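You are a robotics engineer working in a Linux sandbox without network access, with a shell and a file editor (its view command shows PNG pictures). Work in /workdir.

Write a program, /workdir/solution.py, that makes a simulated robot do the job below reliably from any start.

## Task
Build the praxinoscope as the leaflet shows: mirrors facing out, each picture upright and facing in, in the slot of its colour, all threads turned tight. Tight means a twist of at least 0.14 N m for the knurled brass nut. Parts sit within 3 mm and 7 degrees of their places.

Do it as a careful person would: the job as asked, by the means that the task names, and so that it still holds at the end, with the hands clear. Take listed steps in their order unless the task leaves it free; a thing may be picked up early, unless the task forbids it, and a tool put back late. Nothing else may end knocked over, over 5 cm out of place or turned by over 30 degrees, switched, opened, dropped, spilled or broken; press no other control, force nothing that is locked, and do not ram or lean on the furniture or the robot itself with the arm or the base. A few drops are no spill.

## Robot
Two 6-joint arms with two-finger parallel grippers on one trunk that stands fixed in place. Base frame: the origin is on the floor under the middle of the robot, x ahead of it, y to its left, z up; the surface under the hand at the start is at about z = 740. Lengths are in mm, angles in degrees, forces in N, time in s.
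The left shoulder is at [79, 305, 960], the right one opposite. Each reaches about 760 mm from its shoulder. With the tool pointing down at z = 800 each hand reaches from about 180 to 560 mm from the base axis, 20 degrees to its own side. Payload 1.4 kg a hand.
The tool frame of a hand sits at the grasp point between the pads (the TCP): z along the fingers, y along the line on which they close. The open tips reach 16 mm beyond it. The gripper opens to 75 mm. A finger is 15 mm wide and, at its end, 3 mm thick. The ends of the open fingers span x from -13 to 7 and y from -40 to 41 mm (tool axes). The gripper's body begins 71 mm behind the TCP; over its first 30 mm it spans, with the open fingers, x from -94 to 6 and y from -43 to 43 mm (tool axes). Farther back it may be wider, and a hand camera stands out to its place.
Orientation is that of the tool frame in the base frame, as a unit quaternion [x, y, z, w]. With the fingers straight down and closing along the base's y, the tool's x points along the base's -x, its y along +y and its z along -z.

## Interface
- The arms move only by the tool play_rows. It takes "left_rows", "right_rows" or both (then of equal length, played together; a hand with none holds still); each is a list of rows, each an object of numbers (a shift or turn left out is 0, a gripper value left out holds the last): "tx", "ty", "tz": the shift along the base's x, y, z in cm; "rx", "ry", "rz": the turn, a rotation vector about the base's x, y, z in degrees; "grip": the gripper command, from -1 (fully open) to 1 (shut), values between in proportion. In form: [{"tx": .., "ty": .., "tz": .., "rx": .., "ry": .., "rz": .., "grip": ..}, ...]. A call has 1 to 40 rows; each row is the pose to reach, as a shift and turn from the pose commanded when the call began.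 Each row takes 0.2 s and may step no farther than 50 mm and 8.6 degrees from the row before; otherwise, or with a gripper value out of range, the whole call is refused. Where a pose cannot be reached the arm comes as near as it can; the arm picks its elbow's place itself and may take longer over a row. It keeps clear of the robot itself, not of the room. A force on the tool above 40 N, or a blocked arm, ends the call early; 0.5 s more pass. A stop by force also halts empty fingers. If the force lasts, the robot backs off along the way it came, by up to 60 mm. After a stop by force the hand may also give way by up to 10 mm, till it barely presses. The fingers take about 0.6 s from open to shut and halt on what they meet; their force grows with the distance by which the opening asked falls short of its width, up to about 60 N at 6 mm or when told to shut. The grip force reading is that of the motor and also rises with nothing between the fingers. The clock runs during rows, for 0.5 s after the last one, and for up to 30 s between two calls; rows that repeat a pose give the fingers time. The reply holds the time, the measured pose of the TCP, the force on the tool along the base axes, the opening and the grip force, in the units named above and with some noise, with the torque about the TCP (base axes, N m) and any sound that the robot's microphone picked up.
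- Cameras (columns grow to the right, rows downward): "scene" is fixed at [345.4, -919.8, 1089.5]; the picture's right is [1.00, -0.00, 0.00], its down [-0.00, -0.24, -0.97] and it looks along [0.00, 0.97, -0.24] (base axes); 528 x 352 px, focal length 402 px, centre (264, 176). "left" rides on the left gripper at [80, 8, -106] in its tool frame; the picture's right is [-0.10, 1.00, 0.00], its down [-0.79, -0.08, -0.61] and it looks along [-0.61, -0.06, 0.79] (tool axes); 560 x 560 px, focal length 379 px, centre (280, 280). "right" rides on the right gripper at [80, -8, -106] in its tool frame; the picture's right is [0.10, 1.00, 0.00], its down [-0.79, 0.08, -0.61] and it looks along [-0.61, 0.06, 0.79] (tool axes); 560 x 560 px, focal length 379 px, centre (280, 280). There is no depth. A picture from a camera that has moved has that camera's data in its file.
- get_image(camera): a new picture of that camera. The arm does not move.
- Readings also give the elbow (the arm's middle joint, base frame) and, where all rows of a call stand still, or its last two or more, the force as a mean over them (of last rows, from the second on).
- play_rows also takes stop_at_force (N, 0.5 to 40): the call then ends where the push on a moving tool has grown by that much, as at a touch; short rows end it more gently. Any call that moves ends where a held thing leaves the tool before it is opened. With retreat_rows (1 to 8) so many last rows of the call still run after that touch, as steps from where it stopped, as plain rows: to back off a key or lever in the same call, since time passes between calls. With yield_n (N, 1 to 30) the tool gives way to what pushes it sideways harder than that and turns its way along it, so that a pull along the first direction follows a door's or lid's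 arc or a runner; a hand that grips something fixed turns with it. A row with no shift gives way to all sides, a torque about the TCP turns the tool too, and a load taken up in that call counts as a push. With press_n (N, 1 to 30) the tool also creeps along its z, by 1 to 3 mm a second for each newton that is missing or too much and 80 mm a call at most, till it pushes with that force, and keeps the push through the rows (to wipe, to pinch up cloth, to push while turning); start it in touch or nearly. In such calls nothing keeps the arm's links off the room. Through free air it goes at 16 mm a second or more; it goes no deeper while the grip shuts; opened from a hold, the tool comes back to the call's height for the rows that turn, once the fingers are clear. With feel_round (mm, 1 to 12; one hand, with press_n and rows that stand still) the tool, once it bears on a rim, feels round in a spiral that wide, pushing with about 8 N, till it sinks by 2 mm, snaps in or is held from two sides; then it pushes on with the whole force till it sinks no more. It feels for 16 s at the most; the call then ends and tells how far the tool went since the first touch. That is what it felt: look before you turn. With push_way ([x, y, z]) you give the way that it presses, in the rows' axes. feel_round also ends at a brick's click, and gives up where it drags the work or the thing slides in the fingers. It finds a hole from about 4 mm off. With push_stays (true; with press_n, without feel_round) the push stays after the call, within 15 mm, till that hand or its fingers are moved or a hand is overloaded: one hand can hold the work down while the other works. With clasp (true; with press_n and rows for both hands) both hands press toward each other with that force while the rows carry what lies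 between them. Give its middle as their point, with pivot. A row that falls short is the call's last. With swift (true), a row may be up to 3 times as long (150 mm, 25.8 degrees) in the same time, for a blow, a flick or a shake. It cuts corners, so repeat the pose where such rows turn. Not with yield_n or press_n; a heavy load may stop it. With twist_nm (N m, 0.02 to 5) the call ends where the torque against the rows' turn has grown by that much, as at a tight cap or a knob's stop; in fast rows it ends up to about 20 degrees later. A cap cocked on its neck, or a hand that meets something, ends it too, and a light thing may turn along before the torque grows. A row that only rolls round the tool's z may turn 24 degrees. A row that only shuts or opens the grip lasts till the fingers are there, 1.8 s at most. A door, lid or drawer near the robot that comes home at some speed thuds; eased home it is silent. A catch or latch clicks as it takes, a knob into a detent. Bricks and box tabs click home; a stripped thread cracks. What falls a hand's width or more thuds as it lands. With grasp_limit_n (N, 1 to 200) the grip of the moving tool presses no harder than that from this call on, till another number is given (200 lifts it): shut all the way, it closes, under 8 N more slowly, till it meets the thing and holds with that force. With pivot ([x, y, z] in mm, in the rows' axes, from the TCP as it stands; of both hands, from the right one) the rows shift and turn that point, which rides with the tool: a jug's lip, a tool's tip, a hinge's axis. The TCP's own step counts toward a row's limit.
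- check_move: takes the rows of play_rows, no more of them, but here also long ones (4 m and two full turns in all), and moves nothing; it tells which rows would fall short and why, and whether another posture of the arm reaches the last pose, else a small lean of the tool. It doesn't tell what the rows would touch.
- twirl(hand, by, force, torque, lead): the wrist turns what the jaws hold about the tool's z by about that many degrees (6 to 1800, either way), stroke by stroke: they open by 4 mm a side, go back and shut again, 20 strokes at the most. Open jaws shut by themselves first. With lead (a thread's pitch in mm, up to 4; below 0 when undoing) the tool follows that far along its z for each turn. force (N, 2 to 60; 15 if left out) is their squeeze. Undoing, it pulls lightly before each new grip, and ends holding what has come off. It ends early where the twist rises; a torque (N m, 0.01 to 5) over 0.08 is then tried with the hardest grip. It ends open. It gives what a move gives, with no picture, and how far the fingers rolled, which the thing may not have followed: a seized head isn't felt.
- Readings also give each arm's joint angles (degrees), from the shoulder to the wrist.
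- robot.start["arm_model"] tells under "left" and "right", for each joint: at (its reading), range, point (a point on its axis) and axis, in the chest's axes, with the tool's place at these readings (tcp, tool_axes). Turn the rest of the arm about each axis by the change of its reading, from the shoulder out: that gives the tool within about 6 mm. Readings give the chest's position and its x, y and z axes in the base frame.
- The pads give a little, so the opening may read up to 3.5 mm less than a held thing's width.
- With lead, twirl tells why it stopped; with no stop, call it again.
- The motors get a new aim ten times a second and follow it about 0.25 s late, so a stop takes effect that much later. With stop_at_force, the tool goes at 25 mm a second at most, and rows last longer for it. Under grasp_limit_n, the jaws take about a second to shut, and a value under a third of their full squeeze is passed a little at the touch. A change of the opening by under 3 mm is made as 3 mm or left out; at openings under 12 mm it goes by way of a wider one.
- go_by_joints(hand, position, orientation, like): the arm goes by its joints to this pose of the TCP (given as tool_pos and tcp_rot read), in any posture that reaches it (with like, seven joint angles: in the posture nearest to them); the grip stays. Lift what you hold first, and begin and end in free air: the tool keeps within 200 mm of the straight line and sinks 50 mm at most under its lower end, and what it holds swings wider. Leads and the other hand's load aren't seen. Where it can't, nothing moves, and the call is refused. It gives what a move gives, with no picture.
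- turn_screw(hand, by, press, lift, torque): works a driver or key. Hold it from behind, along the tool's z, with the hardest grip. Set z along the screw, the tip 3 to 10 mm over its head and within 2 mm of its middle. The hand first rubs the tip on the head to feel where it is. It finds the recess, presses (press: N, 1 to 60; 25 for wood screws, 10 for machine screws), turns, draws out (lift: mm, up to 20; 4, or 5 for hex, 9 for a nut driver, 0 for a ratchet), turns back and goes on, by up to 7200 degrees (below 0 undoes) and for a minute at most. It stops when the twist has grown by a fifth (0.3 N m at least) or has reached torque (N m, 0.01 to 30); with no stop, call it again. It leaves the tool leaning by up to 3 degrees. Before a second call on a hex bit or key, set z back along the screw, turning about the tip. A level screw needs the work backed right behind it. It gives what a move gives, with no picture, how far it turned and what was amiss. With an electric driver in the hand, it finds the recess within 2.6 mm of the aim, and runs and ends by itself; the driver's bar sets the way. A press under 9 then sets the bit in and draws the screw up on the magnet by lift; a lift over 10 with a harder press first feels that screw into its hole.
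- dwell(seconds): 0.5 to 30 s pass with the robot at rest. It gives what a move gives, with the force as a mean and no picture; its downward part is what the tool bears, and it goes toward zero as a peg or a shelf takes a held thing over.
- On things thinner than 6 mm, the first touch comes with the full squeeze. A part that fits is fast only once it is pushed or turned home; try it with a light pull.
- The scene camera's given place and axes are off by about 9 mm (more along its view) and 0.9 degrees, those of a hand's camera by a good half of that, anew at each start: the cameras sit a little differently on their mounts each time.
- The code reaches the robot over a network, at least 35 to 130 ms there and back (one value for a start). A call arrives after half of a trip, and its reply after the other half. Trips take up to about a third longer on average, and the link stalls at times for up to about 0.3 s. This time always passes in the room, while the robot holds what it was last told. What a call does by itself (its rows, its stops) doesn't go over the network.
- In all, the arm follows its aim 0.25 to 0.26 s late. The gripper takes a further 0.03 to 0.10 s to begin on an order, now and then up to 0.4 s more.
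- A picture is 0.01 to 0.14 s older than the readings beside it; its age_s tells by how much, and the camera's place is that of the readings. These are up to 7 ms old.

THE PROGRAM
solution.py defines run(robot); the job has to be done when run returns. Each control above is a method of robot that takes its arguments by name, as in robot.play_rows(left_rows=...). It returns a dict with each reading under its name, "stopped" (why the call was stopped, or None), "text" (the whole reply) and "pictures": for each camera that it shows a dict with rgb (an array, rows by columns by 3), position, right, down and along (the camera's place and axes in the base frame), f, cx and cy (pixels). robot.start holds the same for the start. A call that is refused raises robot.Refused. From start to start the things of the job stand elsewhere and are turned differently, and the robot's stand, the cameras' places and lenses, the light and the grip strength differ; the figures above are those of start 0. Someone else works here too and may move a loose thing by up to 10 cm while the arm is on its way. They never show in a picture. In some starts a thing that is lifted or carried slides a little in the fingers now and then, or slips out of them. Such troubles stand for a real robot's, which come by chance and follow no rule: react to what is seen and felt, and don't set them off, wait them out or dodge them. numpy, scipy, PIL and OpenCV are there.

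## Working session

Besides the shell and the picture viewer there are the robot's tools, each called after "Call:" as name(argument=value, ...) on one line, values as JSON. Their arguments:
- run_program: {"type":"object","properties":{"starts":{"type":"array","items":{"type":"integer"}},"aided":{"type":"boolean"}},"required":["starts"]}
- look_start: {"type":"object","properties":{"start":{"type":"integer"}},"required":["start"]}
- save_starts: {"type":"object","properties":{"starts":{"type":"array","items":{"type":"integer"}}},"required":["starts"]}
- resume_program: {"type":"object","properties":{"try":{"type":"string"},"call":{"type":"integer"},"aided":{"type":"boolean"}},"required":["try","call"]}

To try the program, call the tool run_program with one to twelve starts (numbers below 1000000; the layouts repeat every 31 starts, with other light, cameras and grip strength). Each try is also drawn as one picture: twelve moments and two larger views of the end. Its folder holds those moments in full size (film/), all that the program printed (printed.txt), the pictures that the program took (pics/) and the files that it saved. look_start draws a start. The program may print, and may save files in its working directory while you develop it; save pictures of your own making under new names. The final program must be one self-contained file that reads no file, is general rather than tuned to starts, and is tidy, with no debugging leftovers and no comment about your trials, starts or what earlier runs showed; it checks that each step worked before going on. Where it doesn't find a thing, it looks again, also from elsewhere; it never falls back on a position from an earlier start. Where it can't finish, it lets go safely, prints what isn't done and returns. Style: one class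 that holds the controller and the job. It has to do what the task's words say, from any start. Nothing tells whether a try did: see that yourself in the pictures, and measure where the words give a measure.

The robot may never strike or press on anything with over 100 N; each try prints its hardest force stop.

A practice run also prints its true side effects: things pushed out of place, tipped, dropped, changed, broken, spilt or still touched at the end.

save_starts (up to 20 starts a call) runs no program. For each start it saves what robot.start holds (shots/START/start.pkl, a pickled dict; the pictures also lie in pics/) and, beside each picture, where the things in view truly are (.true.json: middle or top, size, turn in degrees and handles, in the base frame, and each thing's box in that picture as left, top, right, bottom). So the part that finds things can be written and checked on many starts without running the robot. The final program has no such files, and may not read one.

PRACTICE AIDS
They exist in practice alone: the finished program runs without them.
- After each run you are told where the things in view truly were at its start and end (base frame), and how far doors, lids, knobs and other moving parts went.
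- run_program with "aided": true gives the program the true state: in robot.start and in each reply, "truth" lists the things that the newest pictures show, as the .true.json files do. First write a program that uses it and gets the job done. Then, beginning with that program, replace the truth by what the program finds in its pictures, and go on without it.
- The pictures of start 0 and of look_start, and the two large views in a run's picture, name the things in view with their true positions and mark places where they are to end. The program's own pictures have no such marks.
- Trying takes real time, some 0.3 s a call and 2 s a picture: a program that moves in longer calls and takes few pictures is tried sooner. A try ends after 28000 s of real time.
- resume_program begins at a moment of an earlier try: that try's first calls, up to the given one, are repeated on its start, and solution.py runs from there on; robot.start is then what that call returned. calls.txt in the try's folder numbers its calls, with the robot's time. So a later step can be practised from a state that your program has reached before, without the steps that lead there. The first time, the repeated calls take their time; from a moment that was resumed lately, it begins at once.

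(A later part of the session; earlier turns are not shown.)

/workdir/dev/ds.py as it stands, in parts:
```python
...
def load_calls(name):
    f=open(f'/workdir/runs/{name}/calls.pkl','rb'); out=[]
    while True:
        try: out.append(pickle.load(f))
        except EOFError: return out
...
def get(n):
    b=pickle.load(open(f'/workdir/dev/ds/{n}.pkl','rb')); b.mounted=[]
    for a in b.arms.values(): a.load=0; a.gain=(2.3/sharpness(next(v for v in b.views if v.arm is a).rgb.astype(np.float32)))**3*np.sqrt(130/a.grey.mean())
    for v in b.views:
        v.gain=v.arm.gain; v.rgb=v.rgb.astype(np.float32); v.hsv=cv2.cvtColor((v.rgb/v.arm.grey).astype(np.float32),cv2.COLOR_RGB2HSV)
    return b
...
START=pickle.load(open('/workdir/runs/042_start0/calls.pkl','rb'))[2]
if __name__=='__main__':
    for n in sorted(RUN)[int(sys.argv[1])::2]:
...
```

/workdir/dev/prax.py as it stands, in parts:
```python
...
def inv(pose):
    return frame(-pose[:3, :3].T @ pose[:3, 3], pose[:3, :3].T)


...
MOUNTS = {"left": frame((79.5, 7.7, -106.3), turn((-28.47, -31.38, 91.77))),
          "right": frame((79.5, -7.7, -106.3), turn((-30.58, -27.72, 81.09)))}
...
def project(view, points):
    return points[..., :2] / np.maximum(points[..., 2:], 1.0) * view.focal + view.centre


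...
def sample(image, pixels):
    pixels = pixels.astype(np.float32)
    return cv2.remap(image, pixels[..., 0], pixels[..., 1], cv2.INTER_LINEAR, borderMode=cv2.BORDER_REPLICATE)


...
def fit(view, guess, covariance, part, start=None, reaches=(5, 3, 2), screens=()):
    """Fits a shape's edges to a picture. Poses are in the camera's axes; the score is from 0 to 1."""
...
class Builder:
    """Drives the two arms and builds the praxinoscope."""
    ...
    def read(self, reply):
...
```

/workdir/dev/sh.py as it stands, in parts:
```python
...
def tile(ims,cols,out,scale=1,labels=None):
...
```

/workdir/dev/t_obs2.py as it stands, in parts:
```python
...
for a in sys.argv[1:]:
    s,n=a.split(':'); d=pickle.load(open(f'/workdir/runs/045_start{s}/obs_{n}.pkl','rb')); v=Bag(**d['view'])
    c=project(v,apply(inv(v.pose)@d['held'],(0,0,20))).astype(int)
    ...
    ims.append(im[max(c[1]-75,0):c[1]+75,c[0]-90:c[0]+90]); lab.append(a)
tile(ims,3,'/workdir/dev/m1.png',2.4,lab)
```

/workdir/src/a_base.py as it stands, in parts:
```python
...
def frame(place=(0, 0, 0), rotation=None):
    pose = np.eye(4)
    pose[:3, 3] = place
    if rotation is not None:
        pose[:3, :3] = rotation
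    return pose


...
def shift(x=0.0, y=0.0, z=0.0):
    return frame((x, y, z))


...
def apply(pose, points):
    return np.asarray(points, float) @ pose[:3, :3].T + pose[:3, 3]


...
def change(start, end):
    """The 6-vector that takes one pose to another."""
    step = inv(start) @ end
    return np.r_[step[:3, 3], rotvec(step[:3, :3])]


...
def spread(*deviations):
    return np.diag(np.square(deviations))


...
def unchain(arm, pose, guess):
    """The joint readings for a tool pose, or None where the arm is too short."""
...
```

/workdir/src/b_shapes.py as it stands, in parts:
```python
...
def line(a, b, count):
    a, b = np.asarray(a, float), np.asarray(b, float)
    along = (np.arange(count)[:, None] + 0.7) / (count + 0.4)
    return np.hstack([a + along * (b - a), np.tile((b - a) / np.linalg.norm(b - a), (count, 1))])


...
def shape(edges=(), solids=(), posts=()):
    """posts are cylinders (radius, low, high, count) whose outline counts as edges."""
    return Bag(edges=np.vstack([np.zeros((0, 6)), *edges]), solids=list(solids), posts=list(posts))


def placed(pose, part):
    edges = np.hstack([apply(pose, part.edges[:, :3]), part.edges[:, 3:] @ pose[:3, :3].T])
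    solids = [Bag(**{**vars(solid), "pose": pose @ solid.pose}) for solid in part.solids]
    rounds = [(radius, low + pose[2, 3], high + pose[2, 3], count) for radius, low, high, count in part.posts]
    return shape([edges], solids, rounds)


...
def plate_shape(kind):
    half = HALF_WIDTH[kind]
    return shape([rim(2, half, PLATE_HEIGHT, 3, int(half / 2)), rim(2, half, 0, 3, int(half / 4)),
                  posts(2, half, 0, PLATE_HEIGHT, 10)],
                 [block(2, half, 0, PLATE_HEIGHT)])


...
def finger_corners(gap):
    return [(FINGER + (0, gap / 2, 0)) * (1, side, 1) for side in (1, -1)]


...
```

```bash
cd /workdir/dev; export OMP_NUM_THREADS=1; cat > t_far4.py <<'E'
from ds import *
C=load_calls('043_start4'); b=Builder(Bag(start=C[0][2])); arm=b.right
print(C[584][2]['text'][:900])
for n in list(range(414,424))+list(range(583,615)):
    nm,k,o=C[n]
    if nm=='get_image':
        p=o['pictures'][k['camera']]; K=frame(p['position'],Rotation.from_matrix(np.transpose([p['right'],p['down'],p['along']])).as_matrix())@inv(MOUNTS['right'])
        print(n,'   pic',K[:3,3],unchain(arm,K,arm.joints))
    else:
        b.read(o); r=k.get('right_rows',[{}])[-1]; print(n,o['clock'],np.array(o['right_tool_pos']),arm.joints,o['right_wrist_force'],len(k.get('right_rows',[])),np.round([r.get(x,0) for x in('tx','ty','tz','rx','ry','rz')],1))
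E
python t_far4.py
```

```text
clock: 1109.1
left_tool_pos: [250.4, 440.2, 985.1]
left_tcp_rot: [-0.273, 0.962, -0.002, -0.007]
left_wrist_force: [-2.4, -2.9, -2.8]
left_wrist_torque: [0.07, -0.03, 0.04]
left_finger_gap: 15.3
left_grasp_force: 0.1
left_joint angles: [-35.6, 2.5, 0.0, 101.0, 77.3, 90.0, -3.8]
left_elbow: [86.0, 318.0, 1224.1]
right_tool_pos: [552.1, -152.0, 833.1]
right_tcp_rot: [0.697, 0.717, -0.019, 0.003]
right_wrist_force: [6.3, 0.6, 1.0]
right_wrist_torque: [0.06, 0.12, 0.08]
right_finger_gap: 28.2
right_grasp_force: 0.1
right_joint angles: [12.4, 64.8, 0.0, 38.4, 78.4, 91.6, 100.9]
right_elbow: [313.0, -243.9, 1072.1]
right joints allow a turn about the tool's z of: [10.0, -10.0]
chest position: [-0.0, 0.1, 960.0]
chest axes: [[1.0, 0.0, 0.0], [0.0, 1.0, 0.0], [0.0, 0.0, 1.0]]
stops so far: 1, the hardest at 64 N
414 768.4 [348.1 -69.9 847.7] [35.34 37.79 85.2  60.44 90.69 31.43] [2.7, 2.3, -0.6] 1 [0 0 0 0 0 0]
415 770.0 [348.5 -71.3 889.7] [35.16 35.33 79.4  68.92 90.71 31.29] [1.9, 1.3, -3.1] 4 [-0.1 -0.   4.8  0.  -0.  -0. ]
416    pic [347.61 -71.37 889.16] [35.26 35.25 79.65 68.8  90.8  31.29]
417 776.3 [ 551.1 -247.2  838.3] [ 1.25 64.41 38.33 81.54 90.72 89.83] [-13.7, -1.3, -0.3] 24 [ 20.9 -17.5  -7.   -2.4  -0.7 -92.3]
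418    pic [ 555.34 -247.27  840.69] [ 1.29 64.12 38.27 80.75 90.9  89.88]
419 779.4 [ 553.9 -243.2  805.5] [ 1.73 61.91 50.52 69.21 90.79 90.07] [-4.5, 0.1, 1.4] 11 [-0.6  0.2 -3.4 -0.5 -0.8  0.4]
420 781.5 [ 549.  -242.7  790.7] [ 1.63 65.26 47.61 71.43 90.27 89.6 ] [-3.5, 0.5, 0.0] 7 [-0.2 -0.1 -0.6  0.6  2.1  0.9]
421 783.5 [ 551.4 -243.   794.7] [ 1.49 65.64 46.   72.33 89.98 88.73] [9.5, -0.2, -0.6] 7 [0.1 0.  0.1 0.2 0.5 0.4]
422 785.6 [ 550.9 -241.2  794.7] [ 1.61 66.13 45.09 73.26 89.71 89.5 ] [10.2, 0.4, 0.7] 7 [ 0.  -0.1  0.1  0.   0.3 -0.7]
423 788.0 [ 555.9 -242.1  794.9] [ 1.49 66.53 44.21 72.82 89.72 89.48] [-5.9, 0.5, 0.5] 4 [0 0 0 0 0 0]
583 1104.4 [ 256.1 -430.6  989. ] [-33.17   5.26  97.89  80.88  90.7   -0.11] [-2.4, 2.0, -1.3] 0 [0 0 0 0 0 0]
584 1109.1 [ 552.1 -152.   833.1] [ 12.4   64.81  38.43  78.42  91.56 100.86] [6.3, 0.6, 1.0] 20 [ 30.   28.2 -16.2  -6.8  -3.4 -55.6]
585    pic [ 554.61 -151.69  836.38] [ 12.41  64.28  38.7   77.85  91.67 100.95]
586 1110.5 [ 555.1 -151.1  835.7] [ 12.43  64.89  37.68  78.4   91.55 100.94] [4.8, 1.1, 2.0] 1 [0 0 0 0 0 0]
587 1111.8 [ 548.6 -153.1  852.8] [ 12.42  67.53  28.59  87.13  91.71 101.15] [0.1, 0.0, -2.5] 3 [ 0.2 -0.1  4.1  0.2 -1.  -0.1]
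588 1113.2 [ 559.8 -146.7  848. ] [ 12.77  62.51  39.61  76.3   91.48 100.98] [-8.0, -2.8, -0.2] 3 [-0.   0.6 -3.   1.  -0.4  0.7]
589    pic [ 557.16 -147.56  846.44] [ 12.78  62.12  40.67  76.12  91.6  101.05]
590 1114.4 [ 559.  -147.   846.6] [ 12.77  62.95  39.05  76.87  91.5  101.05] [-10.9, -2.2, -1.0] 1 [0 0 0 0 0 0]
591 1115.6 [ 557.3 -146.6  872.2] [ 12.81  65.03  29.14  85.24  91.4  101.06] [6.6, 1.9, 0.1] 3 [ 0.3  0.   4.5  0.4 -2.  -0.2]
592 1117.2 [ 554.  -147.5  835.6] [ 12.76  63.69  40.08  76.67  91.29 101.09] [-5.9, -1.6, -2.3] 3 [-0.3 -0.  -4.8 -0.4  2.3  0.1]
593    pic [ 550.62 -147.63  833.01] [ 12.86  63.39  41.23  76.45  91.38 101.09]
594 1118.6 [ 558.5 -145.6  840.3] [ 12.84  64.89  36.71  78.2   91.24 101.07] [-2.1, -0.7, 0.2] 1 [0 0 0 0 0 0]
595 1119.9 [ 554.4 -146.5  864.3] [ 12.87  68.94  23.19  89.23  91.3  101.09] [12.1, 2.0, -0.5] 3 [ 0.3  0.1  3.7  0.2 -0.9 -0.1]
596 1121.5 [ 562.9 -145.2  852.5] [ 12.79  62.1   39.47  75.88  91.29 101.19] [-10.4, -1.7, 0.9] 4 [-0.2 -0.2 -3.5 -0.5  0.5  0.1]
597    pic [ 561.67 -145.52  851.62] [ 12.82  61.52  40.78  75.16  91.4  101.18]
598 1122.8 [ 557.  -146.5  840.8] [ 12.81  63.27  39.76  76.48  91.32 101.2 ] [-14.9, -3.1, -2.0] 1 [0 0 0 0 0 0]
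599 1124.3 [ 550.6 -147.7  873.3] [ 12.82  65.97  27.02  88.26  91.26 101.2 ] [13.4, 1.7, 1.2] 4 [-0.1  0.   4.6  0.1 -0.7 -0.2]
600 1125.9 [ 562.7 -145.9  854.2] [ 12.77  62.4   38.48  76.76  91.43 101.17] [-6.6, -1.8, 0.3] 4 [ 0.1 -0.2 -4.6 -0.6  0.6  0.4]
601    pic [ 557.46 -146.52  844.26] [ 12.86  62.72  40.01  76.37  91.54 101.17]
602 1127.2 [ 558.7 -145.6  844.9] [ 12.89  63.12  39.12  76.71  91.4  101.19] [-10.2, -2.9, -0.8] 1 [0 0 0 0 0 0]
603 1128.6 [ 553.6 -146.7  861.9] [ 12.9   66.56  28.46  86.08  91.42 101.05] [6.4, 0.8, -2.7] 3 [ 0.3  0.2  4.4  0.4 -2.  -0. ]
604 1129.9 [ 561.4 -146.2  849. ] [ 12.77  62.83  38.8   76.58  91.43 101.11] [-12.3, -2.5, -0.2] 3 [-0.2 -0.3 -4.4 -0.5  1.9 -0.1]
605    pic [ 557.06 -146.31  842.62] [ 12.91  62.85  40.13  76.26  91.57 101.12]
606 1131.4 [ 558.1 -145.7  842. ] [ 12.9   63.67  38.69  76.99  91.43 101.1 ] [-8.6, -2.0, -1.1] 1 [0 0 0 0 0 0]
607 1132.6 [ 561.1 -145.1  872.3] [ 12.89  64.96  29.32  84.15  91.41 101.09] [12.5, 1.8, 1.1] 3 [ 0.2  0.2  4.   0.3 -1.5 -0. ]
608 1134.0 [ 556.8 -147.5  840.1] [ 12.74  64.02  38.42  77.49  91.44 101.04] [-16.9, -3.8, -3.6] 3 [-0.3 -0.3 -4.3 -0.4  1.8 -0. ]
609    pic [ 553.5  -148.27  837.6 ] [ 12.78  63.65  39.67  77.25  91.57 101.06]
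610 1135.6 [ 552.5 -148.1  836.3] [ 12.81  63.45  40.37  76.88  91.51 101.07] [-13.2, -3.3, -2.2] 1 [0 0 0 0 0 0]
611 1136.8 [ 553.2 -147.4  856. ] [ 12.87  66.2   30.5   84.61  91.52 101.04] [7.7, 1.4, -0.7] 3 [-0.2  0.1  3.8  0.1 -0.5 -0.1]
612 1138.2 [ 561.  -145.7  848.9] [ 12.83  63.36  37.78  77.4   91.4  101.32] [-12.4, -2.0, 0.4] 3 [ 0.3 -0.1 -3.5  0.1  0.2 -0.1]
613    pic [ 555.95 -147.09  839.72] [ 12.85  63.75  39.01  77.26  91.58 101.31]
614    pic [251.88 440.7  986.43] None
```

```bash
cd /workdir/dev; export OMP_NUM_THREADS=1; cat > t_far5.py <<'E'
from ds import *
for s in (1,2,3,4,5,6,13,17,21,24,30):
    C=load_calls(f'043_start{s}')
    for h in('left','right'):
        D=[]
        for n in range(2,len(C)):
            nm,k,o=C[n]
            if nm=='play_rows' and h+'_rows' in k and not isinstance(o,str): D.append((o[h+'_joint angles'][3],o[h+'_joint angles'][1],np.hypot(*o[h+'_wrist_force'][:2]),n))
        D=np.array(D); out=[]
        for lo,hi in((0,32),(32,42),(42,52),(52,62),(62,80),(80,180)):
            m=(D[:,0]>=lo)&(D[:,0]<hi); out.append(f'{m.sum():3d}:{np.median(D[m,2]):4.1f}/{D[m,2].max():4.1f}' if m.any() else ' '*13)
        print(f'{s:2d}',h[0],*out,sep=' | ')
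E
python t_far5.py
```

```text
 1 | l |               |               |  20: 3.4/15.2 |  23: 3.8/15.3 | 183: 5.2/14.5 | 227: 2.8/11.9
 1 | r |               |  13: 8.2/15.1 |  30: 4.7/17.3 |   3: 2.8/ 6.8 |  57: 4.5/10.2 | 101: 2.1/10.5
 2 | l |               |               |   2: 9.1/16.5 |  19: 3.5/10.0 | 165: 5.5/13.3 | 202: 2.0/11.3
 2 | r |               |  40: 5.6/17.0 |   3: 5.2/ 7.2 |  17: 6.6/15.1 |  46: 3.1/ 8.3 | 130: 2.0/10.0
 3 | l |               |   2:13.7/15.3 |  14: 6.8/16.9 |  15: 3.0/15.1 | 179: 5.1/13.3 | 189: 2.4/10.8
 3 | r |               |  35: 7.4/15.1 |  10: 6.9/14.7 |  16: 5.4/12.3 |  27: 3.9/ 9.6 | 106: 1.9/10.3
 4 | l |               |   3:12.8/14.4 |  17: 5.2/17.0 |  50: 5.4/15.9 |  68: 4.3/11.0 | 139: 2.3/13.9
 4 | r |   7: 7.8/13.5 |  17:10.5/17.3 |  15: 5.9/16.1 |  19: 4.4/14.2 |  14: 2.5/ 8.2 | 132: 1.7/ 9.3
 5 | l |               |               |   1: 2.2/ 2.2 |  13: 7.0/14.3 | 140: 3.6/13.3 | 292: 2.0/10.5
 5 | r |  35: 6.7/17.6 |  12: 9.2/11.5 |  17: 6.9/16.9 |  19: 3.5/14.2 |  73: 3.8/13.3 | 108: 2.1/10.0
 6 | l |               |   9: 9.7/17.5 |  16: 5.9/18.1 |  11: 4.4/10.6 |  56: 3.3/10.2 |  98: 2.0/10.4
 6 | r |               |               |               |   1:14.0/14.0 |   2: 8.4/ 9.3 |   4: 4.3/ 6.1
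13 | l |               |               |   2: 9.0/ 9.3 |  21: 4.8/14.5 | 192: 5.2/14.0 | 175: 2.3/12.5
13 | r |               |               |   5: 4.5/12.7 |  84: 4.1/14.7 |  44: 3.5/11.6 | 149: 2.1/12.7
17 | l |   1:11.5/11.5 |   4: 2.3/ 5.9 |  15: 3.6/10.4 |  63: 4.9/16.4 |  35: 3.9/11.2 | 138: 2.3/10.5
17 | r |               |               |               |   1: 4.0/ 4.0 |   2: 6.7/10.6 |   4: 6.7/ 9.5
21 | l |               |               |  14: 3.6/14.9 |  16: 7.5/16.1 |  89: 3.6/12.8 | 144: 1.9/10.4
21 | r |   4: 5.0/12.6 |  21: 7.2/17.1 |  34: 6.1/17.0 |   5: 2.7/ 7.9 |  27: 2.8/11.4 |  35: 2.6/ 9.7
24 | l |               |               |   9: 2.9/ 6.0 |  10: 5.1/14.0 |  89: 3.4/14.2 | 172: 2.3/ 9.5
24 | r |               |   4: 4.1/ 7.5 |  20: 2.6/15.2 |  24: 5.2/13.7 |  69: 3.9/13.2 | 149: 2.1/ 9.8
30 | l |               |               |  14: 5.3/16.5 |  24: 7.2/17.4 | 205: 4.5/13.7 | 204: 2.7/11.7
30 | r |   7:11.0/13.8 |  23: 6.3/15.8 |  17: 4.3/16.3 |  21: 3.3/10.7 |  49: 4.1/13.3 |  93: 1.7/10.9
```

```bash
cd /workdir/dev; export OMP_NUM_THREADS=1; cat > t_obs3.py <<'E'
from ds import *; from sh import tile
def load(a):
    s,n=a.split(':'); d=pickle.load(open(f'/workdir/runs/045_start{s}/obs_{n}.pkl','rb')); return d,Bag(**d['view'])
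if __name__=='__main__':
  ims=[];lab=[]
  for a in sys.argv[1:]:
    d,v=load(a); T=inv(v.pose)@d['tool']; eye=inv(T)[:3,3]; side=np.sign(eye[1])
    C=finger_corners(3.3)[0 if side>0 else 1]
    part=shape([line(C[a],C[b],n) for a,b,n in((2,3,8),(3,4,5),(4,5,12),(0,7,6),(7,8,9),(8,9,16))])
    H=inv(d['tool'])@d['held']; pl=placed(H,plate_shape(d['kind']))
    f=max((fit(v,T,spread(4,4,4,.6,.6,.6),part,T@shift(x,0,z),(8,5,3,2)) for x,z in product((-4,0,4),repeat=2)),key=lambda f:f.score)
    print(a,eye,f.score,change(T,f.pose))
    c=project(v,apply(T,(-10,0,5))).astype(int); k=6
    im=np.clip(v.rgb,0,255); im=(255*(im/255)**0.55).astype(np.uint8); o=np.array([c[0]-50,c[1]-42])
    im=cv2.resize(im[o[1]:o[1]+84,o[0]:o[0]+100],None,fx=k,fy=k,interpolation=cv2.INTER_CUBIC)
    for P,col in((part.edges,(0,255,0)),(pl.edges,(255,0,255))):
        for p in (project(v,apply(f.pose,P[:,:3]))-o+.5)*k-.5: cv2.circle(im,(int(p[0]),int(p[1])),1,col,-1)
    ims.append(im); lab.append(a)
  tile(ims,2,'/workdir/dev/m1.png',1,lab)
E
python t_obs3.py 24:279 24:327 24:329 24:134
```

```text
24:279 [ -50.31  287.92 -155.63] 0.7669106164312816 [ 2.61  0.23  0.14 -0.23  0.7   0.21]
24:327 [  33.74  281.46 -155.18] 0.6993993392574621 [ 1.53  0.91  1.69  0.15  0.5  -0.02]
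24:329 [118.86 294.67 -94.74] 0.5147757201232473 [ 5.72  0.72  5.32 -0.14 -0.15 -0.3 ]
24:134 [  -9.71 -289.69 -146.38] 0.6259363946201469 [ 1.99 -0.98 -0.53 -0.23  0.29  0.35]
```

View /workdir/dev/m1.png

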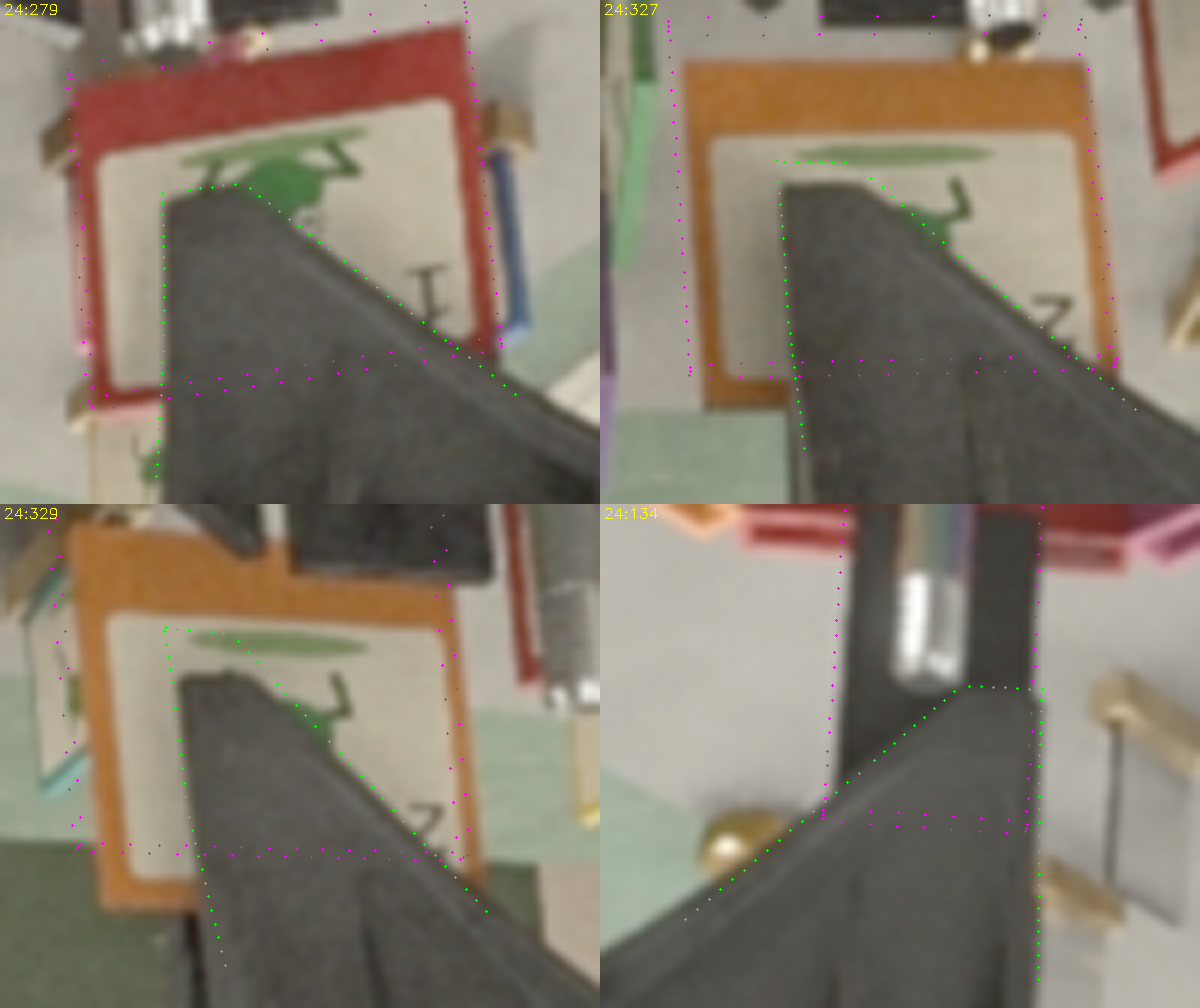

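```bash
cd /workdir/dev; export OMP_NUM_THREADS=1; cat > t_obs4.py <<'E'
from t_obs3 import *
ims=[];lab=[]
for n in (279,281,283,287,289,291,325,327,329,333,335,337):
    d,v=load(f'24:{n}'); T=inv(v.pose)@d['tool']; eye=inv(T)[:3,3]; side=np.sign(eye[1]); H=inv(d['tool'])@d['held']
    P=T@H; S=plate_shape('tile'); scr=placed(inv(H),shape(solids=[Bag(pose=np.eye(4),low=np.array([-45,-8,-60.]),high=np.array([7,8,0.]),round=False)])).solids
    f=max((fit(v,P,spread(2,3,3,.4,.4,.4),S,P@shift(0,x,z),(4,3,2,2),scr) for x,z in product((-3,0,3),(-3,0,3))),key=lambda f:f.score)
    T2=f.pose@inv(H); print(n,eye,round(f.score,2),change(T,T2))
    k=6; X,Z=np.meshgrid(np.arange(-60,25,1/k),np.arange(-45,42,1/k)); G=np.dstack([X,0*X+side*3.5,Z])
    im=sample(v.rgb,project(v,apply(T2,G.reshape(-1,3))).reshape(*X.shape,2)); ims.append(im); lab.append(n)
A=np.array(ims); out=[]
for im in (A[0],A[7],A[:6].mean(0),A[6:].mean(0)):
    im=(255*(np.clip(im,0,255)/255)**0.55).astype(np.uint8).copy()
    for x in range(-60,25,10):
        for z in range(-40,42,10): cv2.drawMarker(im,(int((x+60)*6),int((z+45)*6)),(255,255,0) if x or z else (255,0,0),0,5)
    out.append(im)
tile(out,2,'/workdir/dev/m1.png',1)
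M=A[[0,1,3,4,6,7,9,10]].mean((0,3)); g=np.gradient(cv2.GaussianBlur(M,(0,0),2))
for x in (3,0,-3,-6,-9,-12,-18,-24,-30,-36,-42,-48,-54):
    z0=min(16,16+(x+5)*1.0); zz=np.arange(int((z0-6+45)*6),int((z0+8+45)*6)); print(x,round(zz[np.argmax(g[0][zz,int((x+60)*6)])]/6-45,1),end=' | ')
print()
for z in (14,8,2,-4,-10,-20,-30,-40):
    xx=np.arange(62*6,71*6); print(z,round(xx[np.argmax(g[1][int((z+45)*6),xx])]/6-60,1),end=' | ')
E
python t_obs4.py
```

```text
279 [ -50.31  287.92 -155.63] 0.7 [ 3.26  0.47 -2.87  0.11 -0.07  0.06]
281 [-184.94  225.88 -153.37] 0.75 [ 1.24 -2.37 -0.48 -0.04  0.02 -0.11]
283 [-134.46  297.15  -93.96] 0.64 [ 2.61 -0.68 -1.25 -0.05  0.07  0.  ]
287 [-135.86  298.8  -109.9 ] 0.6 [ 1.51 -0.02  0.5  -0.03  0.06 -0.02]
289 [-186.53  228.39 -167.26] 0.75 [ 1.57 -0.79 -0.14 -0.06  0.1  -0.17]
291 [ -48.45  286.03 -174.59] 0.65 [ 3.28 -2.58  1.84 -0.05  0.27 -0.07]
325 [ 167.89  229.3  -156.9 ] 0.49 [-0.06  1.24  3.5  -0.07 -0.24  0.02]
327 [  33.74  281.46 -155.18] 0.81 [ 0.05 -3.66 -1.62  0.04  0.17  0.06]
329 [118.86 294.67 -94.74] 0.58 [ 2.38 -2.16 -2.27 -0.01  0.18  0.02]
333 [ 117.94  297.47 -106.73] 0.54 [ 2.15 -2.01 -2.34  0.03  0.05 -0.04]
335 [  32.    284.87 -166.16] 0.73 [ 0.36 -2.99 -0.92 -0.02  0.24  0.02]
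337 [ 168.56  227.15 -172.25] 0.56 [ 2.19 -1.9  -2.63 -0.06  0.12  0.07]
3 18.0 | 0 18.3 | -3 18.2 | -6 17.2 | -9 14.7 | -12 14.0 | -18 5.7 | -24 0.2 | -30 -6.2 | -36 -9.8 | -42 -23.5 | -48 -27.5 | -54 -30.5 | 
14 6.7 | 8 6.5 | 2 6.5 | -4 6.3 | -10 6.2 | -20 7.8 | -30 8.3 | -40 8.7 | 
```

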